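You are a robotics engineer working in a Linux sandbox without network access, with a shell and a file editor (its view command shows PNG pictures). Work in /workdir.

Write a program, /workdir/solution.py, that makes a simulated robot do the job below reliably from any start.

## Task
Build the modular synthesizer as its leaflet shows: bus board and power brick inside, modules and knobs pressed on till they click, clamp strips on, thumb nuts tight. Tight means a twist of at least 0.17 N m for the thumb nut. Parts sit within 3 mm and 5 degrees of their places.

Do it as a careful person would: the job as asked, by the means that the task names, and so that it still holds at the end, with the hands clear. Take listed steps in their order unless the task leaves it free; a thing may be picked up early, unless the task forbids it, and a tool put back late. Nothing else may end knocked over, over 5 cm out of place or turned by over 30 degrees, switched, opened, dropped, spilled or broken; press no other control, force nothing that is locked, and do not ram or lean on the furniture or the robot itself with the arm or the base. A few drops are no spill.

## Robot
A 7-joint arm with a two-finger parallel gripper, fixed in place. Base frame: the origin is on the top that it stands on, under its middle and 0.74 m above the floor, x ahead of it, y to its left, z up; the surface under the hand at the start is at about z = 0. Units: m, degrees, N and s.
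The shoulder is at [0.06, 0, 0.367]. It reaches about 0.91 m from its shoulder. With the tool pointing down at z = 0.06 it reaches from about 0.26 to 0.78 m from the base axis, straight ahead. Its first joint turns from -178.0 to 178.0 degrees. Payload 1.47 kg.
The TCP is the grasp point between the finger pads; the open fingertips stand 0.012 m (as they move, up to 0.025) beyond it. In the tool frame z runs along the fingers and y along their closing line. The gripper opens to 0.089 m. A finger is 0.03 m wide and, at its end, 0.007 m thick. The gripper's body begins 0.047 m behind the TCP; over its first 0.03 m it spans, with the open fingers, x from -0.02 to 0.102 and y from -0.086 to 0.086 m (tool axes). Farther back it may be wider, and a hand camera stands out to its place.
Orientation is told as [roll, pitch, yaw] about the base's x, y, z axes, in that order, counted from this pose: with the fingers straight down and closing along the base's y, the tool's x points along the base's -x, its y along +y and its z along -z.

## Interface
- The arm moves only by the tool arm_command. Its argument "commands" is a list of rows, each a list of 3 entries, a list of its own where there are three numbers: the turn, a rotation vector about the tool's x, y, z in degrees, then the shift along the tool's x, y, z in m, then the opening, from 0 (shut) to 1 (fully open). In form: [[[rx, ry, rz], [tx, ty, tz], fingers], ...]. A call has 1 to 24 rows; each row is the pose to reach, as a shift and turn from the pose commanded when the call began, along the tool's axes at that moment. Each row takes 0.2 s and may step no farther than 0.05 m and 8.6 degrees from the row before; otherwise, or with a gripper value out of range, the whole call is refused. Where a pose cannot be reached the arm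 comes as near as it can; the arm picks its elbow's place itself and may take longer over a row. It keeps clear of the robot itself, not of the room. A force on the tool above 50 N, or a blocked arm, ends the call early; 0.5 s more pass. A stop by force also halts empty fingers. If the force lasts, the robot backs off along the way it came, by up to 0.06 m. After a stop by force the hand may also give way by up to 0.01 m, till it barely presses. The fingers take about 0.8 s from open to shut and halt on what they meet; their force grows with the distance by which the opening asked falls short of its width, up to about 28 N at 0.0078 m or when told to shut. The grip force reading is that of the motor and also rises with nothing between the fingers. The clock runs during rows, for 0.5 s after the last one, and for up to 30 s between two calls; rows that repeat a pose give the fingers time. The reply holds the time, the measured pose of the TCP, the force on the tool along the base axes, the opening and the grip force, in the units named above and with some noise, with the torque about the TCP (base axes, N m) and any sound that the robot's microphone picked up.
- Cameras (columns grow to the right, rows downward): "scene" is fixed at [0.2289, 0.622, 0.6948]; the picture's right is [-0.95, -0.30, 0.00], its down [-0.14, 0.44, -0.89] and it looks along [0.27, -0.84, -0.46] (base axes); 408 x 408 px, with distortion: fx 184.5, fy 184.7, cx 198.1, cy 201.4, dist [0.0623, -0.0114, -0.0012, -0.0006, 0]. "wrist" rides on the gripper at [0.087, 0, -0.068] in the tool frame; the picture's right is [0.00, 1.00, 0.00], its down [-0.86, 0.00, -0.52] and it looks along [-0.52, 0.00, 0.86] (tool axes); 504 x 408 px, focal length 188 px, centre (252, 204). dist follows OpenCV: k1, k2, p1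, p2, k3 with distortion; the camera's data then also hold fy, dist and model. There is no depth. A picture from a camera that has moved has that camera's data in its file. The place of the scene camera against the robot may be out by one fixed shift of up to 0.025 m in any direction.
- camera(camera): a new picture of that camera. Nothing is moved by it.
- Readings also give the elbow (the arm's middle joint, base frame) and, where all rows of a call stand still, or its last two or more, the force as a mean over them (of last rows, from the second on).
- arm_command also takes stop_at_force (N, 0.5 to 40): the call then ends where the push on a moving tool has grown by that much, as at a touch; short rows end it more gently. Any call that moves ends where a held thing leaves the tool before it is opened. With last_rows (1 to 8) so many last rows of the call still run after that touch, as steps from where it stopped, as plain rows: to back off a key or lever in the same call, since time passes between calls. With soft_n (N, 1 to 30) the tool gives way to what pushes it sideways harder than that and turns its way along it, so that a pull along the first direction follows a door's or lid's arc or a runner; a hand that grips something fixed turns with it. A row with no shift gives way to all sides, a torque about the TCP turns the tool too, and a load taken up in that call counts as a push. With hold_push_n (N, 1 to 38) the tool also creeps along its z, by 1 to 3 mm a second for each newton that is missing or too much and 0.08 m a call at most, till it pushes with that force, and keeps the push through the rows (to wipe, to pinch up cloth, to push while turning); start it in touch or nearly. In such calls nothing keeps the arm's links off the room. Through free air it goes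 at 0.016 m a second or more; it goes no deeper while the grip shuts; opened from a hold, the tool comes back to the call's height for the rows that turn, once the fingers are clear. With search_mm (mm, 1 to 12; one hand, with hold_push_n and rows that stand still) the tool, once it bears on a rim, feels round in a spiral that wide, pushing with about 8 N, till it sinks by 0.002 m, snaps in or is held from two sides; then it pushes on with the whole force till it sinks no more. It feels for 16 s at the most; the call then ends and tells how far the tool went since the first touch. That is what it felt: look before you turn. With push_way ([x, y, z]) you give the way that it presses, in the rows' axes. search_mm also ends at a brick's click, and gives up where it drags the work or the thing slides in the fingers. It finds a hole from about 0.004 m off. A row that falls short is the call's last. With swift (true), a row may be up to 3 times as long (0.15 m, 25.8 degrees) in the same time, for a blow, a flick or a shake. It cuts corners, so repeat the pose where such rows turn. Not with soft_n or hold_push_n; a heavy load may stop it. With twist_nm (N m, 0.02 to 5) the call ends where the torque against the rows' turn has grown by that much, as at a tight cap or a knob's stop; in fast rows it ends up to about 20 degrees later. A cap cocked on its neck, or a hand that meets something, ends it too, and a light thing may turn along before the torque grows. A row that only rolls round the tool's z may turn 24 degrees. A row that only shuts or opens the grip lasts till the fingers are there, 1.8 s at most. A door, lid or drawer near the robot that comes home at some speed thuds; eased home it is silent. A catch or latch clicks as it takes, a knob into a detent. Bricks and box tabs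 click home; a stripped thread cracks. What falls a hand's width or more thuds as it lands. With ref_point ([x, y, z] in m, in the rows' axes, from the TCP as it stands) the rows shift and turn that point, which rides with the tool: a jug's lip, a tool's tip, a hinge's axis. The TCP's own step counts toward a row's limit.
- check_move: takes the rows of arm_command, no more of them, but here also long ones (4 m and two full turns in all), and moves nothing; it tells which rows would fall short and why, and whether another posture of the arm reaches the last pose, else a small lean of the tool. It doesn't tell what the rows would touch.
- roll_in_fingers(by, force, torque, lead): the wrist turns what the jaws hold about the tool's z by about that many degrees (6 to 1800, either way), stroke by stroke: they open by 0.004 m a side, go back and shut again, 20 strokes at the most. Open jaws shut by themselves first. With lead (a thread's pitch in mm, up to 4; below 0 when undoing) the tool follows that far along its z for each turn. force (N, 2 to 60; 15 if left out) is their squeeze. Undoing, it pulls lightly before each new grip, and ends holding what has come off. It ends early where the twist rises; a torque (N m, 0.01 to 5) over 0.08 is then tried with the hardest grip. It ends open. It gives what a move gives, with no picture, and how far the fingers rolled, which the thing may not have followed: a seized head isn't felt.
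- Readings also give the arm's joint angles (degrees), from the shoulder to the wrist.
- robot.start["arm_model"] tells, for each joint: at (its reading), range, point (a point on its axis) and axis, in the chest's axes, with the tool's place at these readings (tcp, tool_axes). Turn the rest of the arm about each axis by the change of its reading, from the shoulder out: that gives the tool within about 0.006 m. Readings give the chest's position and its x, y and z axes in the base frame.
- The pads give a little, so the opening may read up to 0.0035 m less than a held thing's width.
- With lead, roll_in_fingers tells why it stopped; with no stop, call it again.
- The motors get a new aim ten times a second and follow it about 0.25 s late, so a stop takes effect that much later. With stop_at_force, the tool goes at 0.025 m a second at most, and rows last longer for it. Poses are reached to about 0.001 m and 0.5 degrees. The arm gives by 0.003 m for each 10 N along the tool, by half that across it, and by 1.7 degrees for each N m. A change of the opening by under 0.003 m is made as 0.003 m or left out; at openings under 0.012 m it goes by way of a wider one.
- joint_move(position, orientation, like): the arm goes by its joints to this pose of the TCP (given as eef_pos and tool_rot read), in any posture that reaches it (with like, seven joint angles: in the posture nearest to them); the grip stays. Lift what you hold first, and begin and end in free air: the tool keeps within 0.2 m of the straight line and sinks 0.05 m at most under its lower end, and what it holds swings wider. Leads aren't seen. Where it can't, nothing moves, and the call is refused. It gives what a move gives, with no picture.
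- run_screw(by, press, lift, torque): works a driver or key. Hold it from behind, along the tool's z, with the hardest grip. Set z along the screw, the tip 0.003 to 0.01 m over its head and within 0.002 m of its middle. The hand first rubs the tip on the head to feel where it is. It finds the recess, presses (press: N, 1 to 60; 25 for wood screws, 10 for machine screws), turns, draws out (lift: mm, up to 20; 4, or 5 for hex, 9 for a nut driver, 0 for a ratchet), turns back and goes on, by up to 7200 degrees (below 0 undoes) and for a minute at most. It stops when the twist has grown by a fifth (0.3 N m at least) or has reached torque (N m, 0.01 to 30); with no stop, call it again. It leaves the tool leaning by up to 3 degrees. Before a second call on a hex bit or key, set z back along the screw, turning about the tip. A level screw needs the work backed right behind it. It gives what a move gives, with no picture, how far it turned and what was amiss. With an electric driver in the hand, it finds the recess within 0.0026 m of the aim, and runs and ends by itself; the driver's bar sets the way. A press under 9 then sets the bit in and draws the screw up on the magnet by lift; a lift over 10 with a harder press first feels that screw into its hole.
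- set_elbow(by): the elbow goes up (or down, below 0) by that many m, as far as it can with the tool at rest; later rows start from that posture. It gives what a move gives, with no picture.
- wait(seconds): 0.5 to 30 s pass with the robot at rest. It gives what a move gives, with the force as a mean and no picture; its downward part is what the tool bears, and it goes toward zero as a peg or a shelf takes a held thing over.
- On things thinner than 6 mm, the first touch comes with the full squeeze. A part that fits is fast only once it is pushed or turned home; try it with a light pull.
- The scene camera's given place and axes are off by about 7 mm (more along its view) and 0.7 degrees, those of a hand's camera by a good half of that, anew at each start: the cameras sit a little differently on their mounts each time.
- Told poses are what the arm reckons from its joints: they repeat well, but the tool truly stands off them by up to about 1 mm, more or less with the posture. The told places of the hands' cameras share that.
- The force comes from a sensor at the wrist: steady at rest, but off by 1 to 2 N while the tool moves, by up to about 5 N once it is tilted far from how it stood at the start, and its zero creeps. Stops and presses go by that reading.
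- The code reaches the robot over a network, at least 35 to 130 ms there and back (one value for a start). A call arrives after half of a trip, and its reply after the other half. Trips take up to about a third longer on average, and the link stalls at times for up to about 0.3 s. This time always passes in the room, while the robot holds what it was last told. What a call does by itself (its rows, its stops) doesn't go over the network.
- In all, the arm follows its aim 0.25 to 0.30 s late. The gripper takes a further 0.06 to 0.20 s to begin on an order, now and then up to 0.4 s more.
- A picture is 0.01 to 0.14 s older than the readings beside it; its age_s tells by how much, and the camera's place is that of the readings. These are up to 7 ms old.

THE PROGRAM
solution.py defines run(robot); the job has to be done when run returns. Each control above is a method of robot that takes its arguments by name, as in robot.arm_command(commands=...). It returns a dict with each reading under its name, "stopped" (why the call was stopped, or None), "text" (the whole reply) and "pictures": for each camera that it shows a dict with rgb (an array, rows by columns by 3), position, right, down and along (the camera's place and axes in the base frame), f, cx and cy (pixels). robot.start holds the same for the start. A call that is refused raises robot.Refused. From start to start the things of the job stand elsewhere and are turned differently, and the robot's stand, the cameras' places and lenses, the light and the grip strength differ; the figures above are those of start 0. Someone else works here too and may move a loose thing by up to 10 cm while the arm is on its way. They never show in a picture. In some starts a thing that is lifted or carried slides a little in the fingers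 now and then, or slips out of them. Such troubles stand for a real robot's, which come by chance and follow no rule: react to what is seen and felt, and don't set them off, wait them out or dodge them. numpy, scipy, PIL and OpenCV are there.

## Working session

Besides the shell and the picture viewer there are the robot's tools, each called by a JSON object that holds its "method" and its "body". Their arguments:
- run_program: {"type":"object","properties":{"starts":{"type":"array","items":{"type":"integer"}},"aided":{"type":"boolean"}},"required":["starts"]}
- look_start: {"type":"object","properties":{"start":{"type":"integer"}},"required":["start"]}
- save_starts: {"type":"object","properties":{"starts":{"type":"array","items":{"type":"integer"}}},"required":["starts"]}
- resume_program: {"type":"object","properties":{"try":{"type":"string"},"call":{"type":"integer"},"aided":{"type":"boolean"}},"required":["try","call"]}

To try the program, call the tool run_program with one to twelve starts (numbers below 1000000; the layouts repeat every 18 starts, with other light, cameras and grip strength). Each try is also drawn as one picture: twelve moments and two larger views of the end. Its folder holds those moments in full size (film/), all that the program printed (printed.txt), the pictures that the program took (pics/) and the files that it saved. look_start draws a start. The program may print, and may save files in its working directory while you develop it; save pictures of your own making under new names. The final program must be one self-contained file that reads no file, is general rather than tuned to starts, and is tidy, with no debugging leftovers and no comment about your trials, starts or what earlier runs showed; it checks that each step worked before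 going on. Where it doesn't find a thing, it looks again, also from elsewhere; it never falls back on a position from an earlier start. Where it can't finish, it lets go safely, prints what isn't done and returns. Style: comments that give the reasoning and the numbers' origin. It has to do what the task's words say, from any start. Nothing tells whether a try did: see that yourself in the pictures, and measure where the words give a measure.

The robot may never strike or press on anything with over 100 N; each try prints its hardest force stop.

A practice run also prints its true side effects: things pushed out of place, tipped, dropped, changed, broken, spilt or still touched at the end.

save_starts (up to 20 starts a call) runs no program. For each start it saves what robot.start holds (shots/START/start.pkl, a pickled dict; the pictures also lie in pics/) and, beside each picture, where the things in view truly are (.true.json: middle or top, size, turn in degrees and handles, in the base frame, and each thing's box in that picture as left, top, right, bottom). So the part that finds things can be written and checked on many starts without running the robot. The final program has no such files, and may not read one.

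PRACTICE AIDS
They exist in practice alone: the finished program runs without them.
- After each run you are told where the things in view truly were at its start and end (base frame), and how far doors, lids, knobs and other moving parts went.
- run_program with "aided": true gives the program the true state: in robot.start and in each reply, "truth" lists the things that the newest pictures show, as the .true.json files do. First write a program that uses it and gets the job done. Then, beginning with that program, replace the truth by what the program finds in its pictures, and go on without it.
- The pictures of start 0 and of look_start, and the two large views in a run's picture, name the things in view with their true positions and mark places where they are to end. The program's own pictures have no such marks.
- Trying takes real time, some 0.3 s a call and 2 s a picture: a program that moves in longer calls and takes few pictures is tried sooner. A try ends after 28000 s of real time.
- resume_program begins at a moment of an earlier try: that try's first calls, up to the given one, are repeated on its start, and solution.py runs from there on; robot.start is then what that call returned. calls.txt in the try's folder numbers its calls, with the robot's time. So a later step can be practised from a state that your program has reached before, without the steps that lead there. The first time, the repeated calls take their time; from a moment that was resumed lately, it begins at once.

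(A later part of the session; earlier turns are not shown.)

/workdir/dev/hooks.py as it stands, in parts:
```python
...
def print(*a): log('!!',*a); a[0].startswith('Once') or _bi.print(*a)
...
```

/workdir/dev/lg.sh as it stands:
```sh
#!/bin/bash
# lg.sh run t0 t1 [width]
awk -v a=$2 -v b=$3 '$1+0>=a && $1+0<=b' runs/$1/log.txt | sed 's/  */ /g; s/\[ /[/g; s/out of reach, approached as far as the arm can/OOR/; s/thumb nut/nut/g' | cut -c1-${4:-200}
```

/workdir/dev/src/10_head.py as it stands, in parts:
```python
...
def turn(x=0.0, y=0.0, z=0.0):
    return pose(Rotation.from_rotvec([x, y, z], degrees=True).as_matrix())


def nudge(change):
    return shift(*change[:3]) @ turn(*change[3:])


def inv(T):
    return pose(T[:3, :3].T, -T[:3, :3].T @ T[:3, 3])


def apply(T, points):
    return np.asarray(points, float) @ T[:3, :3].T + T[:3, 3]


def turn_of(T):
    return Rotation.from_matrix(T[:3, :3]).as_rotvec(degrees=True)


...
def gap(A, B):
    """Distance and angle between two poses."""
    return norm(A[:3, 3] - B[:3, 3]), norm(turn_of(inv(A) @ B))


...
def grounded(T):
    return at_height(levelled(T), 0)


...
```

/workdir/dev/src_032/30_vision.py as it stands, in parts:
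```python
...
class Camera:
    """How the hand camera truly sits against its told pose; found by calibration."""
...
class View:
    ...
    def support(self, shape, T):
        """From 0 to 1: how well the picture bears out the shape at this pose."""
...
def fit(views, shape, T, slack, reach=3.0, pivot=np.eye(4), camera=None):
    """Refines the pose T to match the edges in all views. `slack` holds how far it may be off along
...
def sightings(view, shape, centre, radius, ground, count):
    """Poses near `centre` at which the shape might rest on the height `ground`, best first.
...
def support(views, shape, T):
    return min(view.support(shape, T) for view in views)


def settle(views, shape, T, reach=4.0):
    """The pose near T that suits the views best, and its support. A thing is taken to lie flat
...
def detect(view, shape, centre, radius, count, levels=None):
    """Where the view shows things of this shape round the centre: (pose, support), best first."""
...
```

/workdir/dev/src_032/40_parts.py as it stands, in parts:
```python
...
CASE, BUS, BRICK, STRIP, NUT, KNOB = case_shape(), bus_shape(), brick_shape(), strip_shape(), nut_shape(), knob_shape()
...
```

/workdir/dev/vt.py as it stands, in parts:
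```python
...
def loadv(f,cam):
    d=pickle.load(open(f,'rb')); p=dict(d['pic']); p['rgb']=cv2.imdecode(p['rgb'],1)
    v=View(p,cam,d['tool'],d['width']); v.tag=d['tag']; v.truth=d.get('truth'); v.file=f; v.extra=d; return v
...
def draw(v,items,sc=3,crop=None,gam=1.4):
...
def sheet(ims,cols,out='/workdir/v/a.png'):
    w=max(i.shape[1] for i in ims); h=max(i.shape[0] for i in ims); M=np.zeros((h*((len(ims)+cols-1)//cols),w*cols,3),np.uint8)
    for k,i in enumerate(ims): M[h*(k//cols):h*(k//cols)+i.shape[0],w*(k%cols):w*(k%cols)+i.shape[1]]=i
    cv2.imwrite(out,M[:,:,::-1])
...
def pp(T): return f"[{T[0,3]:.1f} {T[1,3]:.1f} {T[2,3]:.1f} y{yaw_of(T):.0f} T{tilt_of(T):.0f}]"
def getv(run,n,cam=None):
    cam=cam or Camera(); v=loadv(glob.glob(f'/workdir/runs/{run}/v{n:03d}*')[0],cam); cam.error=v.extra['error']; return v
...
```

{"method": "run_program", "body": {"starts": [111,112,113,114,115,116,117,118,119,120,121,122]}}

```text
start 111: the program ran to its end; ended at 1215 s after 515 calls; force stops 0; side effects: none; picture: runs/033_start111/film.png
truly, at the start (base frame, m): synthesizer case middle [0.474, -0.163, 0.034], turned 135.0 degrees; bus board middle [0.64, -0.013, 0.025], turned 132.0 degrees; power brick middle [0.747, -0.216, 0.013], turned 120.0 degrees; clamp strip middle [0.599, -0.05, 0.022], turned 132.0 degrees; clamp strip middle [0.564, -0.082, 0.022], turned 132.0 degrees; red oscillator module middle [0.776, -0.28, 0.026], turned 135.0 degrees; blue filter module middle [0.676, -0.38, 0.026], turned 135.0 degrees; yellow envelope module middle [0.622, -0.327, 0.026], turned 135.0 degrees; white mixer module middle [0.83, -0.334, 0.026], turned 135.0 degrees; green delay module middle [0.73, -0.434, 0.026], turned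 135.0 degrees; thumb nut middle [0.308, -0.035, 0.011], turned 136.0 degrees; thumb nut middle [0.272, -0.001, 0.011], turned 136.0 degrees; thumb nut middle [0.236, 0.034, 0.011], turned 136.0 degrees; thumb nut middle [0.2, 0.068, 0.011], turned 136.0 degrees; encoder knob middle [0.384, 0.044, 0.013], turned 136.0 degrees; encoder knob middle [0.348, 0.079, 0.013], turned 136.0 degrees
truly, at the end (base frame, m): synthesizer case middle [0.473, -0.164, 0.034], turned 134.0 degrees; bus board middle [0.455, -0.182, 0.019], turned 134.0 degrees; power brick middle [0.491, -0.145, 0.017], turned 134.0 degrees; clamp strip middle [0.432, -0.205, 0.053], turned 134.0 degrees; clamp strip middle [0.515, -0.123, 0.053], turned 134.0 degrees; red oscillator module middle [0.53, -0.222, 0.05], turned 134.0 degrees; blue filter module middle [0.501, -0.193, 0.05], turned 134.0 degrees; yellow envelope module middle [0.473, -0.164, 0.05], turned 134.0 degrees; white mixer module middle [0.416, -0.105, 0.05], turned 135.0 degrees; green delay module middle [0.444, -0.134, 0.05], turned 134.0 degrees; thumb nut middle [0.599, -0.21, 0.064], turned 124.0 degrees; thumb nut middle [0.517, -0.291, 0.064], turned 103.0 degrees; thumb nut middle [0.346, -0.117, 0.064], turned 58.0 degrees; thumb nut middle [0.429, -0.036, 0.064], turned 93.0 degrees; encoder knob middle [0.392, -0.128, 0.06], turned 46.0 degrees; encoder knob middle [0.421, -0.158, 0.06], turned 166.0 degrees
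The synthesizer is built.

start 112: the program ran to its end; ended at 1257 s after 531 calls; force stops 0; side effects: none; picture: runs/033_start112/film.png
truly, at the start (base frame, m): synthesizer case middle [0.22, -0.35, 0.034], turned 90.0 degrees; bus board middle [0.46, -0.436, 0.017], turned 73.0 degrees; power brick middle [0.346, -0.587, 0.013], turned 11.0 degrees; clamp strip middle [0.404, -0.328, 0.022], turned 87.0 degrees; clamp strip middle [0.357, -0.326, 0.022], turned 87.0 degrees; red oscillator module middle [0.361, -0.653, 0.026], turned 87.0 degrees; blue filter module middle [0.219, -0.647, 0.026], turned 87.0 degrees; yellow envelope module middle [0.045, -0.567, 0.022], turned -161.0 degrees; white mixer module middle [0.357, -0.729, 0.026], turned 87.0 degrees; green delay module middle [0.215, -0.723, 0.026], turned 87.0 degrees; thumb nut middle [0.195, -0.142, 0.011], turned 90.0 degrees; thumb nut middle [0.195, -0.092, 0.011], turned 90.0 degrees; thumb nut middle [0.195, -0.042, 0.011], turned 90.0 degrees; thumb nut middle [0.195, 0.008, 0.011], turned 90.0 degrees; encoder knob middle [0.305, -0.142, 0.013], turned 90.0 degrees; encoder knob middle [0.305, -0.092, 0.013], turned 90.0 degrees
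truly, at the end (base frame, m): synthesizer case middle [0.217, -0.35, 0.034], turned 90.0 degrees; bus board middle [0.191, -0.349, 0.019], turned 90.0 degrees; power brick middle [0.243, -0.349, 0.017], turned 90.0 degrees; clamp strip middle [0.275, -0.35, 0.053], turned 90.0 degrees; clamp strip middle [0.159, -0.35, 0.053], turned 89.0 degrees; red oscillator module middle [0.216, -0.431, 0.05], turned 89.0 degrees; blue filter module middle [0.217, -0.391, 0.05], turned 89.0 degrees; yellow envelope module middle [0.217, -0.35, 0.05], turned 90.0 degrees; white mixer module middle [0.217, -0.268, 0.05], turned 90.0 degrees; green delay module middle [0.217, -0.309, 0.05], turned 89.0 degrees; thumb nut middle [0.16, -0.227, 0.064], turned -82.0 degrees; thumb nut middle [0.274, -0.472, 0.064], turned 60.0 degrees; thumb nut middle [0.276, -0.228, 0.064], turned 1.0 degrees; thumb nut middle [0.158, -0.471, 0.064], turned 46.0 degrees; encoder knob middle [0.184, -0.268, 0.06], turned -166.0 degrees; encoder knob middle [0.184, -0.349, 0.06], turned 104.0 degrees
The synthesizer is built.

start 113: the program ran to its end; ended at 1267 s after 519 calls; force stops 0; side effects: none; picture: runs/033_start113/film.png
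truly, at the start (base frame, m): synthesizer case middle [0.474, -0.163, 0.034], turned 135.0 degrees; bus board middle [0.533, 0.115, 0.016], turned -54.0 degrees; power brick middle [0.746, -0.178, 0.013], turned -113.0 degrees; clamp strip middle [0.597, -0.02, 0.022], turned 143.0 degrees; clamp strip middle [0.568, -0.057, 0.022], turned 143.0 degrees; red oscillator module middle [0.775, -0.266, 0.026], turned 135.0 degrees; blue filter module middle [0.676, -0.367, 0.026], turned 135.0 degrees; yellow envelope module middle [0.622, -0.314, 0.026], turned 135.0 degrees; white mixer module middle [0.83, -0.32, 0.026], turned 135.0 degrees; green delay module middle [0.73, -0.421, 0.026], turned 135.0 degrees; thumb nut middle [0.294, -0.04, 0.011], turned 132.0 degrees; thumb nut middle [0.261, -0.003, 0.011], turned 132.0 degrees; thumb nut middle [0.228, 0.034, 0.011], turned 132.0 degrees; thumb nut middle [0.195, 0.072, 0.011], turned 132.0 degrees; encoder knob middle [0.376, 0.033, 0.013], turned 132.0 degrees; encoder knob middle [0.343, 0.07, 0.013], turned 132.0 degrees
truly, at the end (base frame, m): synthesizer case middle [0.472, -0.164, 0.034], turned 134.0 degrees; bus board middle [0.454, -0.182, 0.019], turned -46.0 degrees; power brick middle [0.49, -0.146, 0.017], turned -47.0 degrees; clamp strip middle [0.515, -0.124, 0.053], turned 134.0 degrees; clamp strip middle [0.431, -0.205, 0.053], turned 134.0 degrees; red oscillator module middle [0.529, -0.223, 0.05], turned 134.0 degrees; blue filter module middle [0.5, -0.193, 0.05], turned 134.0 degrees; yellow envelope module middle [0.472, -0.164, 0.05], turned 134.0 degrees; white mixer module middle [0.415, -0.106, 0.05], turned 134.0 degrees; green delay module middle [0.444, -0.135, 0.05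], turned 134.0 degrees; thumb nut middle [0.599, -0.211, 0.064], turned 111.0 degrees; thumb nut middle [0.515, -0.292, 0.064], turned 68.0 degrees; thumb nut middle [0.429, -0.036, 0.064], turned 56.0 degrees; thumb nut middle [0.345, -0.117, 0.064], turned 85.0 degrees; encoder knob middle [0.391, -0.128, 0.06], turned 40.0 degrees; encoder knob middle [0.448, -0.187, 0.06], turned 175.0 degrees
The synthesizer is built.

start 114: the program ran to its end; ended at 1229 s after 500 calls; force stops 0; side effects: none; picture: runs/033_start114/film.png
truly, at the start (base frame, m): synthesizer case middle [0.47, -0.155, 0.034], turned 136.0 degrees; bus board middle [0.655, 0.01, 0.025], turned 143.0 degrees; power brick middle [0.74, -0.219, 0.013], turned -159.0 degrees; clamp strip middle [0.621, -0.034, 0.022], turned 143.0 degrees; clamp strip middle [0.593, -0.071, 0.022], turned 143.0 degrees; red oscillator module middle [0.776, -0.28, 0.026], turned 135.0 degrees; blue filter module middle [0.676, -0.38, 0.026], turned 135.0 degrees; yellow envelope module middle [0.622, -0.327, 0.026], turned 135.0 degrees; white mixer module middle [0.83, -0.334, 0.026], turned 135.0 degrees; green delay module middle [0.73, -0.434, 0.026], turned 135.0 degrees; thumb nut middle [0.309, -0.033, 0.011], turned 135.0 degrees; thumb nut middle [0.274, 0.002, 0.011], turned 135.0 degrees; thumb nut middle [0.238, 0.038, 0.011], turned 135.0 degrees; thumb nut middle [0.203, 0.073, 0.011], turned 135.0 degrees; encoder knob middle [0.387, 0.045, 0.013], turned 135.0 degrees; encoder knob middle [0.351, 0.08, 0.013], turned 135.0 degrees
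truly, at the end (base frame, m): synthesizer case middle [0.468, -0.157, 0.034], turned 135.0 degrees; bus board middle [0.45, -0.176, 0.019], turned 135.0 degrees; power brick middle [0.486, -0.139, 0.017], turned -45.0 degrees; clamp strip middle [0.427, -0.199, 0.053], turned 135.0 degrees; clamp strip middle [0.51, -0.117, 0.053], turned 135.0 degrees; red oscillator module middle [0.525, -0.215, 0.05], turned 135.0 degrees; blue filter module middle [0.496, -0.186, 0.05], turned 135.0 degrees; yellow envelope module middle [0.468, -0.157, 0.05], turned 135.0 degrees; white mixer module middle [0.41, -0.099, 0.05], turned 135.0 degrees; green delay module middle [0.439, -0.128, 0.05], turned 135.0 degrees; thumb nut middle [0.595, -0.203, 0.064], turned 121.0 degrees; thumb nut middle [0.513, -0.285, 0.064], turned 108.0 degrees; thumb nut middle [0.423, -0.03, 0.064], turned 63.0 degrees; thumb nut middle [0.341, -0.112, 0.064], turned 107.0 degrees; encoder knob middle [0.387, -0.123, 0.06], turned 45.0 degrees; encoder knob middle [0.415, -0.152, 0.06], turned 165.0 degrees
The synthesizer is built.

start 115: the program ran to its end; ended at 1213 s after 498 calls; force stops 0; side effects: none; picture: runs/033_start115/film.png
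truly, at the start (base frame, m): synthesizer case middle [0.22, -0.35, 0.034], turned 90.0 degrees; bus board middle [0.464, -0.37, 0.025], turned 87.0 degrees; power brick middle [0.35, -0.571, 0.013], turned 90.0 degrees; clamp strip middle [0.409, -0.368, 0.022], turned 87.0 degrees; clamp strip middle [0.362, -0.366, 0.022], turned 87.0 degrees; red oscillator module middle [0.351, -0.647, 0.026], turned 90.0 degrees; blue filter module middle [0.209, -0.647, 0.026], turned 90.0 degrees; yellow envelope module middle [0.209, -0.571, 0.026], turned 90.0 degrees; white mixer module middle [0.351, -0.723, 0.026], turned 90.0 degrees; green delay module middle [0.209, -0.723, 0.026], turned 90.0 degrees; thumb nut middle [0.195, -0.142, 0.011], turned 90.0 degrees; thumb nut middle [0.195, -0.092, 0.011], turned 90.0 degrees; thumb nut middle [0.195, -0.042, 0.011], turned 90.0 degrees; thumb nut middle [0.195, 0.008, 0.011], turned 90.0 degrees; encoder knob middle [0.305, -0.142, 0.013], turned 90.0 degrees; encoder knob middle [0.305, -0.092, 0.013], turned 90.0 degrees
truly, at the end (base frame, m): synthesizer case middle [0.217, -0.349, 0.034], turned 89.0 degrees; bus board middle [0.191, -0.349, 0.019], turned 89.0 degrees; power brick middle [0.242, -0.349, 0.017], turned 89.0 degrees; clamp strip middle [0.275, -0.351, 0.053], turned 89.0 degrees; clamp strip middle [0.159, -0.349, 0.053], turned 89.0 degrees; red oscillator module middle [0.215, -0.431, 0.05], turned 89.0 degrees; blue filter module middle [0.216, -0.39, 0.05], turned 89.0 degrees; yellow envelope module middle [0.217, -0.349, 0.05], turned 89.0 degrees; white mixer module middle [0.218, -0.267, 0.05], turned 89.0 degrees; green delay module middle [0.217, -0.308, 0.05], turned 89.0 degrees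; thumb nut middle [0.161, -0.226, 0.064], turned -82.0 degrees; thumb nut middle [0.157, -0.47, 0.064], turned 17.0 degrees; thumb nut middle [0.277, -0.228, 0.064], turned 0.0 degrees; thumb nut middle [0.273, -0.472, 0.064], turned 43.0 degrees; encoder knob middle [0.185, -0.267, 0.06], turned -166.0 degrees; encoder knob middle [0.184, -0.308, 0.06], turned 104.0 degrees
The synthesizer is built.

start 116: the program ran to its end; ended at 101 s after 54 calls; force stops 0; side effects: none; picture: runs/033_start116/film.png
truly, at the start (base frame, m): synthesizer case middle [0.22, -0.4, 0.034], turned 90.0 degrees; bus board middle [0.472, -0.314, 0.012], turned 111.0 degrees; power brick middle [0.359, -0.62, 0.013], turned 90.0 degrees; clamp strip middle [0.389, -0.414, 0.022], turned 91.0 degrees; clamp strip middle [0.342, -0.415, 0.022], turned 91.0 degrees; red oscillator module middle [0.36, -0.696, 0.026], turned 90.0 degrees; blue filter module middle [0.218, -0.695, 0.026], turned 90.0 degrees; yellow envelope module middle [0.214, -0.608, 0.026], turned 102.0 degrees; white mixer module middle [0.359, -0.772, 0.026], turned 90.0 degrees; green delay module middle [0.217, -0.771, 0.026], turned 90.0 degrees; thumb nut middle [0.167, -0.191, 0.011], turned 84.0 degrees; thumb nut middle [0.172, -0.142, 0.011], turned 84.0 degrees; thumb nut middle [0.177, -0.092, 0.011], turned 84.0 degrees; thumb nut middle [0.182, -0.042, 0.011], turned 84.0 degrees; encoder knob middle [0.276, -0.203, 0.013], turned 84.0 degrees; encoder knob middle [0.281, -0.153, 0.013], turned 84.0 degrees
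truly, at the end (base frame, m): synthesizer case middle [0.22, -0.4, 0.034], turned 90.0 degrees; bus board middle [0.472, -0.314, 0.012], turned 111.0 degrees; power brick middle [0.359, -0.62, 0.013], turned 90.0 degrees; clamp strip middle [0.389, -0.414, 0.022], turned 91.0 degrees; clamp strip middle [0.342, -0.415, 0.022], turned 91.0 degrees; red oscillator module middle [0.36, -0.696, 0.026], turned 90.0 degrees; blue filter module middle [0.218, -0.695, 0.026], turned 90.0 degrees; yellow envelope module middle [0.214, -0.608, 0.026], turned 102.0 degrees; white mixer module middle [0.359, -0.772, 0.026], turned 90.0 degrees; green delay module middle [0.217, -0.771, 0.026], turned 90.0 degrees; thumb nut middle [0.167, -0.191, 0.011], turned 84.0 degrees; thumb nut middle [0.177, -0.092, 0.011], turned 84.0 degrees; thumb nut middle [0.182, -0.042, 0.011], turned 84.0 degrees; encoder knob middle [0.276, -0.203, 0.013], turned 84.0 degrees; encoder knob middle [0.281, -0.153, 0.013], turned 84.0 degrees; encoder knob middle [0.227, -0.147, 0.013], turned 84.0 degrees
Stopped: the case is not to be seen.
Not fitted: bus board, power brick, red module, blue module, yellow module, green module, white module, clamp strip, clamp strip, thumb nut, thumb nut, thumb nut, thumb nut, knob, knob, knob, knob, knob, knob, knob

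start 117: the program ran to its end; ended at 1162 s after 506 calls; force stops 0; side effects: none; picture: runs/033_start117/film.png
truly, at the start (base frame, m): synthesizer case middle [0.474, -0.155, 0.034], turned 137.0 degrees; bus board middle [0.631, 0.02, 0.025], turned 141.0 degrees; power brick middle [0.7, -0.222, 0.013], turned -140.0 degrees; clamp strip middle [0.597, -0.023, 0.022], turned 141.0 degrees; clamp strip middle [0.568, -0.06, 0.022], turned 141.0 degrees; red oscillator module middle [0.776, -0.28, 0.026], turned 135.0 degrees; blue filter module middle [0.676, -0.38, 0.026], turned 135.0 degrees; yellow envelope module middle [0.622, -0.327, 0.026], turned 135.0 degrees; white mixer module middle [0.83, -0.334, 0.026], turned 135.0 degrees; green delay module middle [0.73, -0.434, 0.026], turned 135.0 degrees; thumb nut middle [0.309, -0.033, 0.011], turned 135.0 degrees; thumb nut middle [0.274, 0.002, 0.011], turned 135.0 degrees; thumb nut middle [0.238, 0.038, 0.011], turned 135.0 degrees; thumb nut middle [0.203, 0.073, 0.011], turned 135.0 degrees; encoder knob middle [0.387, 0.045, 0.013], turned 135.0 degrees; encoder knob middle [0.351, 0.08, 0.013], turned 135.0 degrees
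truly, at the end (base frame, m): synthesizer case middle [0.474, -0.156, 0.034], turned 136.0 degrees; bus board middle [0.456, -0.175, 0.019], turned 136.0 degrees; power brick middle [0.492, -0.137, 0.017], turned -44.0 degrees; clamp strip middle [0.434, -0.198, 0.053], turned 136.0 degrees; clamp strip middle [0.515, -0.114, 0.053], turned 136.0 degrees; red oscillator module middle [0.533, -0.212, 0.05], turned 136.0 degrees; blue filter module middle [0.503, -0.184, 0.05], turned 136.0 degrees; yellow envelope module middle [0.474, -0.156, 0.05], turned 136.0 degrees; white mixer module middle [0.415, -0.099, 0.05], turned 136.0 degrees; green delay module middle [0.444, -0.127, 0.05], turned 136.0 degrees; thumb nut middle [0.346, -0.113, 0.064], turned 118.0 degrees; thumb nut middle [0.602, -0.198, 0.064], turned 87.0 degrees; thumb nut middle [0.522, -0.282, 0.064], turned 74.0 degrees; thumb nut middle [0.426, -0.029, 0.064], turned 93.0 degrees; encoder knob middle [0.392, -0.123, 0.06], turned 45.0 degrees; encoder knob middle [0.451, -0.179, 0.06], turned 167.0 degrees
The synthesizer is built.

start 118: the program ran to its end; ended at 97 s after 52 calls; force stops 0; side effects: none; picture: runs/033_start118/film.png
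truly, at the start (base frame, m): synthesizer case middle [0.226, -0.339, 0.034], turned 92.0 degrees; bus board middle [0.476, -0.331, 0.025], turned 85.0 degrees; power brick middle [0.356, -0.587, 0.013], turned 98.0 degrees; clamp strip middle [0.405, -0.339, 0.022], turned 90.0 degrees; clamp strip middle [0.358, -0.339, 0.022], turned 90.0 degrees; red oscillator module middle [0.351, -0.647, 0.026], turned 90.0 degrees; blue filter module middle [0.209, -0.647, 0.026], turned 90.0 degrees; yellow envelope module middle [0.209, -0.571, 0.026], turned 90.0 degrees; white mixer module middle [0.351, -0.723, 0.026], turned 90.0 degrees; green delay module middle [0.209, -0.723, 0.026], turned 90.0 degrees; thumb nut middle [0.195, -0.142, 0.011], turned 90.0 degrees; thumb nut middle [0.195, -0.092, 0.011], turned 90.0 degrees; thumb nut middle [0.195, -0.042, 0.011], turned 90.0 degrees; thumb nut middle [0.195, 0.008, 0.011], turned 90.0 degrees; encoder knob middle [0.305, -0.142, 0.013], turned 90.0 degrees; encoder knob middle [0.305, -0.092, 0.013], turned 90.0 degrees
truly, at the end (base frame, m): synthesizer case middle [0.226, -0.339, 0.034], turned 92.0 degrees; bus board middle [0.476, -0.331, 0.025], turned 85.0 degrees; power brick middle [0.356, -0.587, 0.013], turned 98.0 degrees; clamp strip middle [0.405, -0.339, 0.022], turned 90.0 degrees; clamp strip middle [0.358, -0.339, 0.022], turned 90.0 degrees; red oscillator module middle [0.351, -0.647, 0.026], turned 90.0 degrees; blue filter module middle [0.209, -0.647, 0.026], turned 90.0 degrees; yellow envelope module middle [0.209, -0.571, 0.026], turned 90.0 degrees; white mixer module middle [0.351, -0.723, 0.026], turned 90.0 degrees; green delay module middle [0.209, -0.723, 0.026], turned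 90.0 degrees; encoder knob middle [0.305, -0.142, 0.013], turned 90.0 degrees; encoder knob middle [0.305, -0.092, 0.013], turned 90.0 degrees; encoder knob middle [0.25, -0.092, 0.013], turned 90.0 degrees; encoder knob middle [0.305, -0.042, 0.013], turned 90.0 degrees; encoder knob middle [0.305, 0.008, 0.013], turned 90.0 degrees; encoder knob middle [0.25, -0.142, 0.013], turned 90.0 degrees
Stopped: the case is not to be seen.
Not fitted: bus board, power brick, red module, blue module, yellow module, green module, white module, clamp strip, clamp strip, thumb nut, thumb nut, thumb nut, thumb nut, knob, knob, knob, knob, knob, knob, knob

start 119: the program ran to its end; ended at 1340 s after 566 calls; force stops 0; side effects: none; picture: runs/033_start119/film.png
truly, at the start (base frame, m): synthesizer case middle [0.467, -0.15, 0.034], turned 136.0 degrees; bus board middle [0.611, -0.005, 0.025], turned 135.0 degrees; power brick middle [0.741, -0.209, 0.013], turned -138.0 degrees; clamp strip middle [0.572, -0.044, 0.022], turned 135.0 degrees; clamp strip middle [0.539, -0.077, 0.022], turned 135.0 degrees; red oscillator module middle [0.776, -0.28, 0.026], turned 135.0 degrees; blue filter module middle [0.676, -0.38, 0.026], turned 135.0 degrees; yellow envelope module middle [0.622, -0.327, 0.026], turned 135.0 degrees; white mixer module middle [0.83, -0.334, 0.026], turned 135.0 degrees; green delay module middle [0.73, -0.434, 0.026], turned 135.0 degrees; thumb nut middle [0.309, -0.033, 0.011], turned 135.0 degrees; thumb nut middle [0.274, 0.002, 0.011], turned 135.0 degrees; thumb nut middle [0.238, 0.038, 0.011], turned 135.0 degrees; thumb nut middle [0.203, 0.073, 0.011], turned 135.0 degrees; encoder knob middle [0.387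, 0.045, 0.013], turned 135.0 degrees; encoder knob middle [0.351, 0.08, 0.013], turned 135.0 degrees
truly, at the end (base frame, m): synthesizer case middle [0.465, -0.152, 0.034], turned 136.0 degrees; bus board middle [0.447, -0.171, 0.019], turned 136.0 degrees; power brick middle [0.484, -0.133, 0.017], turned -44.0 degrees; clamp strip middle [0.506, -0.111, 0.053], turned 135.0 degrees; clamp strip middle [0.425, -0.195, 0.053], turned 136.0 degrees; red oscillator module middle [0.524, -0.209, 0.05], turned 136.0 degrees; blue filter module middle [0.495, -0.181, 0.05], turned 136.0 degrees; yellow envelope module middle [0.465, -0.152, 0.05], turned 136.0 degrees; white mixer module middle [0.407, -0.095, 0.05], turned 136.0 degrees; green delay module middle [0.436, -0.124, 0.05], turned 136.0 degrees; thumb nut middle [0.337, -0.109, 0.064], turned 105.0 degrees; thumb nut middle [0.593, -0.196, 0.064], turned 87.0 degrees; thumb nut middle [0.512, -0.279, 0.064], turned 74.0 degrees; thumb nut middle [0.418, -0.026, 0.064], turned 107.0 degrees; encoder knob middle [0.384, -0.119, 0.06], turned 46.0 degrees; encoder knob middle [0.413, -0.147, 0.06], turned 166.0 degrees
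The synthesizer is built.

start 120: the program ran to its end; ended at 1309 s after 524 calls; force stops 0; side effects: none; picture: runs/033_start120/film.png
truly, at the start (base frame, m): synthesizer case middle [0.22, -0.35, 0.034], turned 90.0 degrees; bus board middle [0.509, -0.474, 0.01], turned 83.0 degrees; power brick middle [0.323, -0.547, 0.013], turned 0.0 degrees; clamp strip middle [0.406, -0.352, 0.022], turned 94.0 degrees; clamp strip middle [0.359, -0.355, 0.022], turned 94.0 degrees; red oscillator module middle [0.351, -0.647, 0.026], turned 90.0 degrees; blue filter module middle [0.209, -0.647, 0.026], turned 90.0 degrees; yellow envelope module middle [0.087, -0.597, 0.022], turned 174.0 degrees; white mixer module middle [0.351, -0.723, 0.026], turned 90.0 degrees; green delay module middle [0.209, -0.723, 0.026], turned 90.0 degrees; thumb nut middle [0.195, -0.142, 0.011], turned 90.0 degrees; thumb nut middle [0.195, -0.092, 0.011], turned 90.0 degrees; thumb nut middle [0.195, 0.008, 0.011], turned 90.0 degrees; encoder knob middle [0.305, -0.142, 0.013], turned 90.0 degrees; encoder knob middle [0.305, -0.092, 0.013], turned 90.0 degrees; encoder knob middle [0.305, -0.042, 0.013], turned 90.0 degrees
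truly, at the end (base frame, m): synthesizer case middle [0.219, -0.349, 0.034], turned 90.0 degrees; bus board middle [0.193, -0.349, 0.019], turned 90.0 degrees; power brick middle [0.244, -0.349, 0.017], turned 90.0 degrees; clamp strip middle [0.161, -0.35, 0.053], turned 90.0 degrees; clamp strip middle [0.277, -0.35, 0.053], turned 90.0 degrees; red oscillator module middle [0.219, -0.431, 0.05], turned 90.0 degrees; blue filter module middle [0.219, -0.39, 0.05], turned 90.0 degrees; yellow envelope module middle [0.219, -0.349, 0.05], turned 90.0 degrees; white mixer module middle [0.219, -0.267, 0.05], turned 90.0 degrees; green delay module middle [0.219, -0.308, 0.05], turned 90.0 degrees; thumb nut middle [0.276, -0.227, 0.064], turned -58.0 degrees; thumb nut middle [0.277, -0.471, 0.064], turned 60.0 degrees; thumb nut middle [0.16, -0.227, 0.064], turned -2.0 degrees; thumb nut middle [0.161, -0.471, 0.064], turned 46.0 degrees; encoder knob middle [0.186, -0.308, 0.06], turned -180.0 degrees; encoder knob middle [0.186, -0.267, 0.06], turned 99.0 degrees
The synthesizer is built.

start 121: the program ran to its end; ended at 1355 s after 535 calls; force stops 0; side effects: none; picture: runs/033_start121/film.png
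truly, at the start (base frame, m): synthesizer case middle [0.474, -0.163, 0.034], turned 135.0 degrees; bus board middle [0.678, 0.009, 0.015], turned -47.0 degrees; power brick middle [0.737, -0.225, 0.013], turned 62.0 degrees; clamp strip middle [0.6, -0.049, 0.022], turned 133.0 degrees; clamp strip middle [0.566, -0.081, 0.022], turned 133.0 degrees; red oscillator module middle [0.776, -0.28, 0.026], turned 135.0 degrees; blue filter module middle [0.676, -0.38, 0.026], turned 135.0 degrees; yellow envelope module middle [0.622, -0.327, 0.026], turned 135.0 degrees; white mixer module middle [0.83, -0.334, 0.026], turned 135.0 degrees; green delay module middle [0.73, -0.434, 0.026], turned 135.0 degrees; thumb nut middle [0.296, -0.039, 0.011], turned 128.0 degrees; thumb nut middle [0.265, 0.0, 0.011], turned 128.0 degrees; thumb nut middle [0.235, 0.04, 0.011], turned 128.0 degrees; thumb nut middle [0.204, 0.079, 0.011], turned 128.0 degrees; encoder knob middle [0.383, 0.028, 0.013], turned 128.0 degrees; encoder knob middle [0.352, 0.068, 0.013], turned 128.0 degrees
truly, at the end (base frame, m): synthesizer case middle [0.472, -0.163, 0.034], turned 135.0 degrees; power brick middle [0.49, -0.145, 0.017], turned 135.0 degrees; clamp strip middle [0.513, -0.123, 0.053], turned 135.0 degrees; clamp strip middle [0.431, -0.205, 0.053], turned 135.0 degrees; red oscillator module middle [0.529, -0.221, 0.05], turned 135.0 degrees; blue filter module middle [0.5, -0.192, 0.05], turned 135.0 degrees; yellow envelope module middle [0.472, -0.163, 0.05], turned 135.0 degrees; white mixer module middle [0.414, -0.105, 0.05], turned 135.0 degrees; green delay module middle [0.443, -0.134, 0.05], turned 135.0 degrees; thumb nut middle [0.599, -0.209, 0.064], turned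 127.0 degrees; thumb nut middle [0.344, -0.118, 0.064], turned 46.0 degrees; thumb nut middle [0.517, -0.291, 0.064], turned 71.0 degrees; thumb nut middle [0.427, -0.036, 0.064], turned 104.0 degrees; encoder knob middle [0.391, -0.129, 0.06], turned 38.0 degrees; encoder knob middle [0.419, -0.158, 0.06], turned 158.0 degrees; encoder knob middle [0.477, -0.215, 0.06], turned 157.0 degrees
The synthesizer is built.

start 122: the program ran to its end; ended at 1234 s after 507 calls; force stops 0; side effects: none; picture: runs/033_start122/film.png
truly, at the start (base frame, m): synthesizer case middle [0.22, -0.35, 0.034], turned 90.0 degrees; bus board middle [0.488, -0.42, 0.019], turned -95.0 degrees; power brick middle [0.392, -0.581, 0.013], turned 133.0 degrees; clamp strip middle [0.401, -0.373, 0.022], turned 92.0 degrees; clamp strip middle [0.354, -0.375, 0.022], turned 92.0 degrees; red oscillator module middle [0.351, -0.647, 0.026], turned 90.0 degrees; blue filter module middle [0.209, -0.647, 0.026], turned 90.0 degrees; yellow envelope module middle [0.209, -0.571, 0.026], turned 90.0 degrees; white mixer module middle [0.351, -0.723, 0.026], turned 90.0 degrees; green delay module middle [0.209, -0.723, 0.026], turned 90.0 degrees; thumb nut middle [0.195, -0.142, 0.011], turned 90.0 degrees; thumb nut middle [0.195, -0.092, 0.011], turned 90.0 degrees; thumb nut middle [0.195, -0.042, 0.011], turned 90.0 degrees; thumb nut middle [0.195, 0.008, 0.011], turned 90.0 degrees; encoder knob middle [0.305, -0.142, 0.013], turned 90.0 degrees; encoder knob middle [0.305, -0.092, 0.013], turned 90.0 degrees
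truly, at the end (base frame, m): synthesizer case middle [0.217, -0.349, 0.034], turned 90.0 degrees; power brick middle [0.242, -0.349, 0.017], turned -90.0 degrees; clamp strip middle [0.158, -0.349, 0.053], turned 90.0 degrees; clamp strip middle [0.273, -0.348, 0.053], turned 90.0 degrees; red oscillator module middle [0.216, -0.43, 0.05], turned 90.0 degrees; blue filter module middle [0.216, -0.39, 0.05], turned 90.0 degrees; yellow envelope module middle [0.217, -0.349, 0.05], turned 90.0 degrees; white mixer module middle [0.217, -0.267, 0.05], turned 90.0 degrees; green delay module middle [0.217, -0.308, 0.05], turned 90.0 degrees; thumb nut middle [0.158, -0.471, 0.064], turned -62.0 degrees; thumb nut middle [0.274, -0.471, 0.064], turned 60.0 degrees; thumb nut middle [0.275, -0.227, 0.064], turned 3.0 degrees; thumb nut middle [0.159, -0.227, 0.064], turned 47.0 degrees; encoder knob middle [0.184, -0.267, 0.06], turned -165.0 degrees; encoder knob middle [0.184, -0.349, 0.06], turned 104.0 degrees; encoder knob middle [0.183, -0.43, 0.06], turned 119.0 degrees
The synthesizer is built.
```

```bash
cd /workdir; for s in 116 118; do echo == $s; dev/lg.sh 033_start$s 0 200 150 | head -24; done; python3 - <<'E'
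exec(open('/workdir/dev/vt.py').read())
ims=[]
for s in (116,118):
    for n in (1,2,3,4):
        v=getv(f'033_start{s}',n); ims.append(v.image.astype(np.uint8))
sheet(ims,4)
E
```

```text
== 116
 3.2 #1 join0 [306.9 -256.9 329.9 y-40.0 T19.9] F [-1.3, -0.8, -0.3] w 88.8 [-48 -38 0 156 4 42 -10] 
 3.2 #2 v1 find_case
 9.5 #3 arm_24 [220.7 -407.3 169.6 y-178.6] F [0.3, -0.2, -0.1] w 88.8 [-71 9 2 135 0 36 110] 
 10.6 #4 arm_2 [220.6 -407.3 169.7 y-178.4] F [0.1, 0.0, 0.2] w 88.8 [-71 9 2 135 0 36 110] 
 10.6 #5 v2 calibrate
 15.0 #6 arm_17 [206.2 -369.6 140.1 y-88.3 T20.1] F [-1.4, -0.6, -0.4] w 88.8 [-68 5 -8 153 -61 4 74] 
 15.0 #7 v3 calibrate
 17.6 #8 arm_8 [239.0 -453.5 119.7 y-68.3 T0.3] F [-0.1, 0.1, -0.1] w 88.8 [-85 24 16 124 -12 33 8] 
 17.6 #9 v4 calibrate
 21.0 #10 arm_12 [220.7 -407.4 170.1 y1.5] F [-0.1, -0.2, 0.0] w 88.8 [-101 11 32 135 -10 36 -63] 
 21.0 #11 v5 calibrate
 24.8 #12 arm_14 [220.7 -407.6 120.2 y81.4] F [-0.4, 0.3, 0.4] w 88.8 [-110 22 40 134 -28 31 -130] 
 24.8 #13 v6 calibrate
 26.9 #14 arm_1 [220.7 -407.4 150.3 y81.4] F [0.1, -0.3, 0.0] w 88.8 [-114 17 44 135 -21 35 -134] 
 28.8 #15 join0 [220.9 -407.6 312.8 y81.6] F [-0.2, 0.0, 0.2] w 88.8 [-67 -5 -2 125 0 60 -150] 
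 30.0 #16 arm_3 [220.3 -406.8 311.6 y81.5] F [0.0, 0.0, 0.2] w 88.8 [-67 -5 -2 125 0 60 -150] 
 33.8 #17 join0 [398.1 -34.8 330.0 y-4.9 T20.1] F [-0.2, -0.2, -0.3] w 88.8 [-6 -42 0 159 0 43 -1] 
 33.8 #18 v7 find_case
 37.0 #19 join0 [103.5 -386.6 329.9 y-75.1 T19.9] F [-1.5, -0.3, -0.1] w 88.8 [-83 -30 -2 151 4 39 -12] 
 37.0 #20 v8 find_case
 42.5 #21 arm_20 [219.7 -403.1 169.5 y-178.3] F [0.1, 0.1, 0.4] w 88.8 [-83 9 14 136 -4 36 113] 
 42.5 #22 v9 calibrate
 46.9 #23 arm_17 [204.8 -366.2 140.6 y-88.4 T20.0] F [-1.2, -0.5, -0.1] w 88.8 [-80 4 4 154 -63 5 75] 
 46.9 #24 v10 calibrate
== 118
 3.0 #1 join0 [306.3 -257.1 330.0 y-40.0 T19.9] F [0.1, 0.4, 0.2] w 88.8 [-48 -38 0 156 4 42 -10] 
 3.0 #2 v1 find_case
 8.9 #3 arm_20 [225.8 -339.6 170.3 y-174.0 T0.3] F [0.1, 0.1, 0.2] w 88.8 [-77 -1 13 148 0 33 110] 
 8.9 #4 v2 calibrate
 13.3 #5 arm_17 [207.9 -303.7 140.1 y-84.2 T20.1] F [0.0, 0.2, 0.0] w 88.8 [-80 -3 6 163 -75 3 85] 
 13.3 #6 v3 calibrate
 16.0 #7 arm_8 [248.4 -384.9 120.4 y-63.9] F [0.0, 0.3, 0.0] w 88.8 [-93 17 28 137 -17 29 12] 
 16.0 #8 v4 calibrate
 19.4 #9 arm_12 [225.9 -339.2 170.1 y6.2] F [0.2, 0.1, -0.1] w 88.8 [-104 -1 40 148 1 33 -71] 
 19.4 #10 v5 calibrate
 23.2 #11 arm_14 [226.4 -339.2 120.3 y86.1] F [0.1, 0.2, 0.1] w 88.8 [-112 12 46 147 -21 26 -135] 
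 23.2 #12 v6 calibrate
 25.3 #13 arm_1 [225.7 -339.6 150.5 y86.2] F [0.2, 0.4, 0.2] w 88.8 [-117 4 52 148 -7 30 -145] 
 27.3 #14 join0 [226.3 -338.7 312.5 y85.9] F [0.2, 0.0, 0.0] w 88.8 [-61 -17 -3 137 -1 60 -149] 
 28.6 #15 arm_3 [225.7 -339.7 311.0 y85.9] F [-0.1, 0.1, -0.1] w 88.8 [-61 -17 -3 137 -1 60 -149] 
 32.3 #16 join0 [398.2 -35.0 329.8 y-4.7 T19.9] F [0.0, 0.5, -0.3] w 88.8 [-6 -42 0 158 0 43 -2] 
 32.3 #17 v7 find_case
 35.6 #18 join0 [103.3 -386.8 330.3 y-74.9 T19.9] F [0.2, 0.3, -0.1] w 88.8 [-83 -30 -2 151 4 39 -12] 
 35.6 #19 v8 find_case
 41.1 #20 arm_20 [221.3 -335.7 169.6 y-174.6] F [0.1, 0.1, 0.0] w 88.8 [-89 -2 25 148 1 33 109] 
 41.1 #21 v9 calibrate
 44.9 #22 arm_14 [203.4 -299.2 139.9 y-84.7 T20.3] F [0.0, 0.4, 0.0] w 88.8 [-94 -4 19 164 -77 2 86] 
 44.9 #23 v10 calibrate
 47.5 #24 arm_8 [242.6 -381.1 119.3 y-64.4] F [-0.1, 0.1, 0.0] w 88.8 [-99 17 32 138 -20 28 14] 
```

View /workdir/v/a.png

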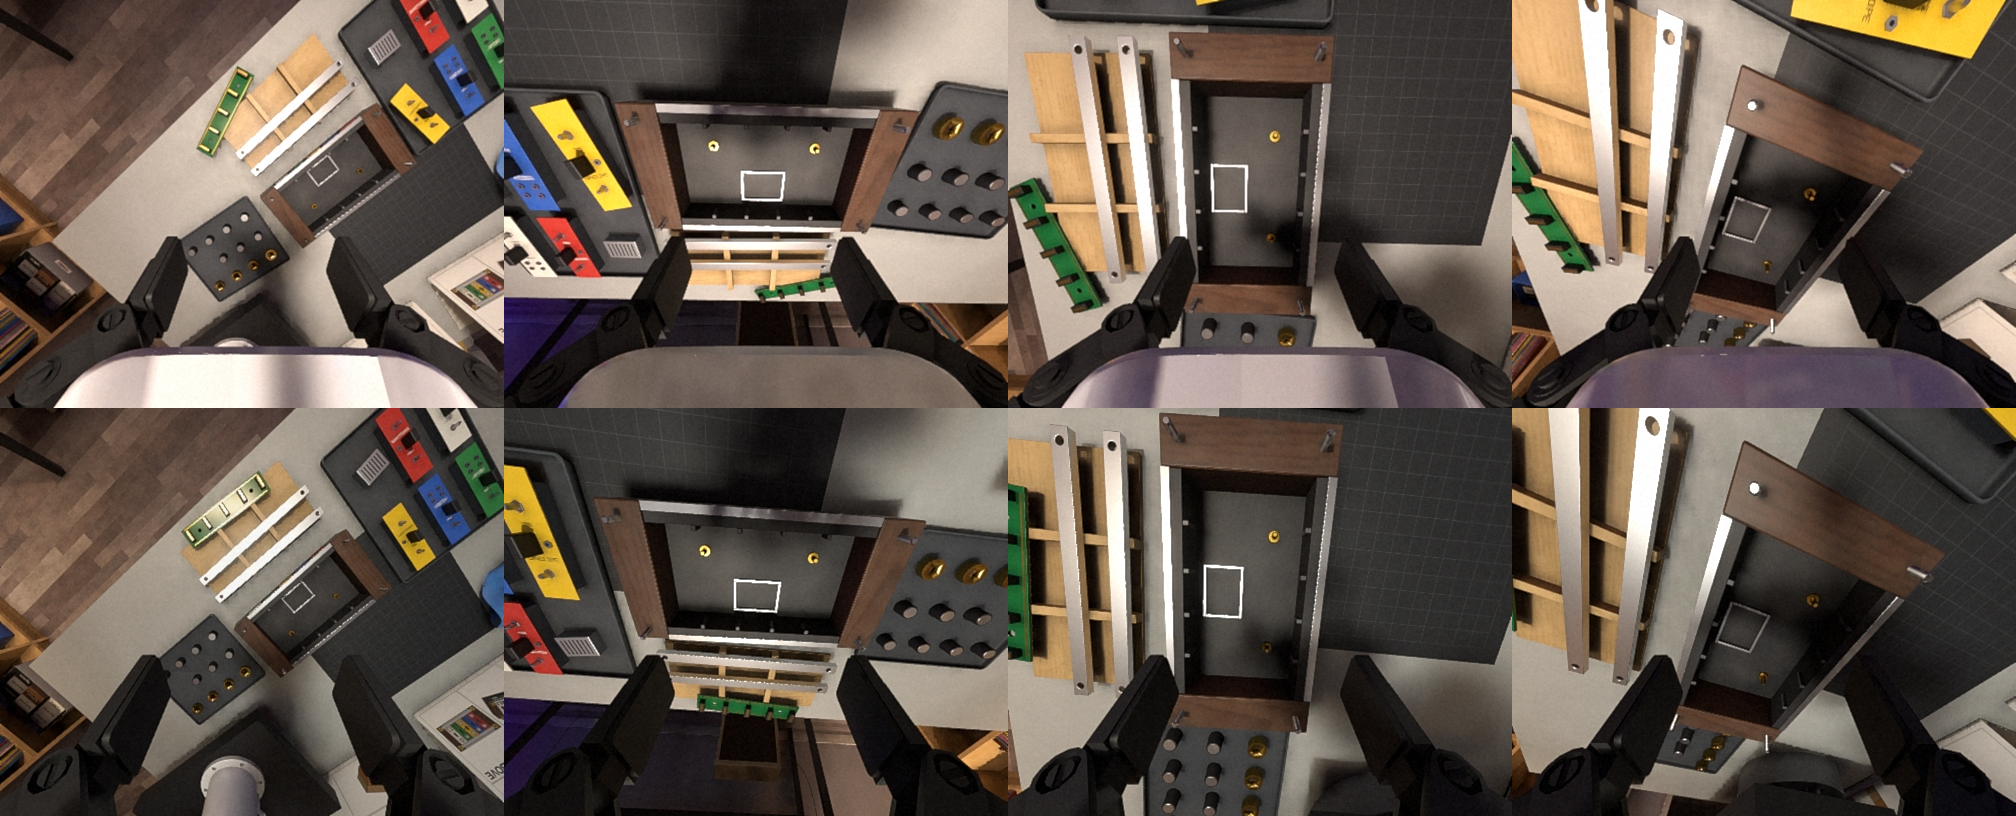

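```bash
cd /workdir; cat > /tmp/c1.py <<'E'
exec(open('/workdir/dev/vt.py').read())
def calib(run,first=1,verbose=True):
    cam=Camera(); V=[loadv(glob.glob(f'/workdir/runs/{run}/v{n:03d}*')[0],cam) for n in range(first,first+6)]
    if V[0].tag!='find_case' or any(v.tag!='calibrate' for v in V[1:]): return
    b=round(np.degrees(np.arctan2(*V[0].extra['tool'][1::-1,3])))
    found=detect(V[0],CASE,apply(turn(z=b),(450,0,0)),280,3); case=grounded(found[0][0])
    corners = np.array(list(product((-100, 100), (-70, 70), (50,)))); views,seen=[],[]
    for view in V[1:]:
        for T in sightings(view, CASE, case[:3, 3], 40, 0, 1):
            T = min((T, T @ turn(z=180)), key=lambda way: gap(way, case)[1]); T0=T
            T = fit([view], CASE, T, (10, 10, 10, 1, 1, 3), 5)
            if verbose: print('  ',pp(T0),pp(T),round(view.support(CASE,T),2))
            views.append(view); seen.append(apply(inv(view.pose) @ T, corners))
    def misses(x):
        told = [apply(inv(view.told @ nudge(x[6:])) @ case @ nudge(x[:6]), corners) for view in views]
        return np.r_[np.ravel(told) - np.ravel(seen), 10 * x[2:5]]
    x = least_squares(misses, np.zeros(12), loss="soft_l1").x
    cam.error = nudge(x[6:]); case = settle(views, CASE, case @ nudge(x[:6]))[0]
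    for reach in (4, 2):
        case = fit(views, CASE, grounded(case), (9, 9, 0.05, 0.05, 0.05, 3), reach, camera=cam)
    print(run,round(found[0][1],2),pp(case),np.r_[cam.error[:3,3],turn_of(cam.error)].round(1),[round(float(v.support(CASE,case)),2) for v in views])
    return views,case
if __name__=='__main__':
  ims=[]
  for s in (116,118):
    views,case=calib(f'033_start{s}'); v=min(views,key=lambda v:v.support(CASE,case)); ims.append(draw(v,[(CASE,case)],2))
  sheet(ims,2)
  for d in sorted(glob.glob('/workdir/runs/033*')+glob.glob('/workdir/runs/027*')): calib(d.split('/')[-1],1,False)
E
python3 /tmp/c1.py
```

```text
   [218.1 -399.4 0.0 y90 T0] [219.7 -398.4 -5.0 y90 T0] 0.86
   [218.1 -402.0 0.0 y90 T0] [218.3 -401.7 -4.6 y90 T0] 0.93
   [223.3 -404.6 0.0 y88 T0] [217.7 -403.4 -5.6 y90 T1] 0.9
   [223.3 -404.6 0.0 y90 T0] [221.6 -405.1 -5.0 y90 T1] 0.93
   [225.9 -396.8 0.0 y90 T0] [224.3 -401.0 -5.0 y90 T0] 0.91
033_start116 0.89 [221.2 -401.4 -0.0 y89 T0] [-0.7  2.3 -4.  -0.2 -0.7  0.8] [0.83, 0.43, 0.89, 0.89, 0.9]
   [220.8 -344.3 0.0 y92 T0] [218.3 -338.7 10.1 y93 T1] 0.91
   [223.4 -328.7 0.0 y92 T0] [222.3 -331.6 1.1 y93 T1] 0.46
   [218.2 -323.4 0.0 y92 T0] [218.7 -327.1 0.9 y94 T2] 0.42
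   [231.2 -346.9 0.0 y92 T0] [230.6 -344.0 0.8 y92 T2] 0.47
   [220.8 -346.9 0.0 y92 T0] [220.3 -345.4 1.1 y92 T2] 0.44
033_start118 0.93 [221.2 -336.6 0.0 y95 T0] [-2.3 -9.3  1.1 -1.1  0.9 -2.7] [0.41, 0.38, 0.38, 0.29, 0.39]
027_start101 0.87 [467.3 -150.1 -0.0 y136 T0] [-2.2  3.8 -4.5 -0.2  0.  -0.2] [0.89, 0.92, 0.93, 0.94, 0.93]
027_start102 0.89 [220.2 -349.6 -0.0 y90 T0] [-1.9 -2.3 -7.2  0.  -0.5  0.7] [0.88, 0.91, 0.89, 0.93, 0.91]
027_start103 0.88 [473.7 -162.4 -0.1 y135 T0] [-0.4  0.2 -8.3 -0.3 -0.3  0.3] [0.91, 0.91, 0.93, 0.96, 0.94]
027_start104 0.88 [220.5 -350.3 -0.1 y90 T0] [ 2.   3.5 -3.8 -0.3  0.1  0.2] [0.88, 0.9, 0.9, 0.93, 0.9]
027_start105 0.9 [474.6 -162.0 -0.1 y135 T0] [ 4.2 -1.9 -0.1  0.2 -0.1 -0.2] [0.92, 0.88, 0.93, 0.93, 0.94]
027_start106 0.88 [474.3 -163.0 -0.1 y135 T0] [-2.7  1.4  3.  -0.3  0.2 -0.2] [0.91, 0.92, 0.92, 0.94, 0.93]
027_start107 0.79 [474.0 -161.7 -0.0 y134 T0] [  3.5   1.1 -10.8  -0.2  -0.2   0.3] [0.84, 0.9, 0.91, 0.93, 0.92]
027_start108 0.88 [473.9 -162.2 -0.1 y135 T0] [-0.8  3.4  1.3 -0.1  0.4  0. ] [0.91, 0.89, 0.92, 0.92, 0.93]
027_start109 0.88 [473.2 -162.5 -0.1 y134 T0] [ 0.9  4.4  7.1 -0.3 -0.7  1.1] [0.91, 0.92, 0.92, 0.94, 0.93]
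027_start110 0.89 [441.1 -119.8 -0.1 y135 T0] [ 0.2  4.8 -0.  -0.2  0.1  0.1] [0.92, 0.89, 0.93, 0.94, 0.91]
027_start111 0.88 [475.1 -162.3 -0.0 y135 T0] [ 2.6 -0.3 -9.8  0.3 -0.3  0.3] [0.9, 0.94, 0.93, 0.95, 0.93]
027_start112 0.9 [220.3 -349.7 -0.1 y90 T0] [-1.4  0.8 -4.5 -0.3 -0.2 -0.1] [0.89, 0.93, 0.92, 0.93, 0.92]
033_start111 0.89 [475.1 -162.3 -0.0 y135 T0] [ 2.8 -0.2 -9.8  0.3 -0.4  0.4] [0.89, 0.94, 0.93, 0.94, 0.94]
033_start112 0.92 [220.4 -349.7 -0.1 y90 T0] [-0.9  0.9 -4.6 -0.3 -0.4  0.1] [0.89, 0.92, 0.92, 0.93, 0.92]
033_start113 0.85 [474.3 -161.5 -0.0 y134 T0] [ 4.8  1.6 -4.  -0.3 -0.3  0.1] [0.87, 0.91, 0.88, 0.91, 0.9]
033_start114 0.9 [470.0 -154.0 -0.0 y136 T0] [ 0.6 -1.7  3.3  0.2 -0.5  0.5] [0.91, 0.92, 0.92, 0.94, 0.92]
033_start115 0.91 [220.4 -349.6 -0.0 y90 T0] [ 0.6  4.9  1.2 -0.2 -0.   0.1] [0.9, 0.93, 0.91, 0.95, 0.91]
033_start116 0.89 [221.2 -401.4 -0.0 y89 T0] [-0.7  2.3 -4.  -0.2 -0.7  0.8] [0.83, 0.43, 0.89, 0.89, 0.9]
033_start117 0.86 [474.6 -155.7 -0.1 y136 T0] [ 0.1 -2.3 -6.2  0.  -0.7  0.2] [0.86, 0.9, 0.88, 0.92, 0.91]
033_start118 0.93 [221.2 -336.6 0.0 y95 T0] [-2.3 -9.3  1.1 -1.1  0.9 -2.7] [0.41, 0.38, 0.38, 0.29, 0.39]
033_start119 0.88 [467.1 -151.2 -0.1 y135 T0] [ 4.8  5.7 -1.9 -0.2  0.3  0.4] [0.87, 0.88, 0.92, 0.94, 0.93]
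033_start120 0.91 [219.3 -349.3 -0.1 y90 T0] [ 1.2  0.9 -0.9  0.7 -0.2  0.4] [0.88, 0.93, 0.91, 0.93, 0.89]
033_start121 0.89 [474.0 -161.8 -0.1 y135 T0] [ -1.6   0.8 -10.6  -0.3  -0.3   0.1] [0.91, 0.93, 0.92, 0.95, 0.93]
033_start122 0.96 [220.3 -349.5 -0.1 y90 T0] [-1.4  0.8 -1.7 -0.3  0.   0.1] [0.92, 0.93, 0.94, 0.94, 0.92]
```

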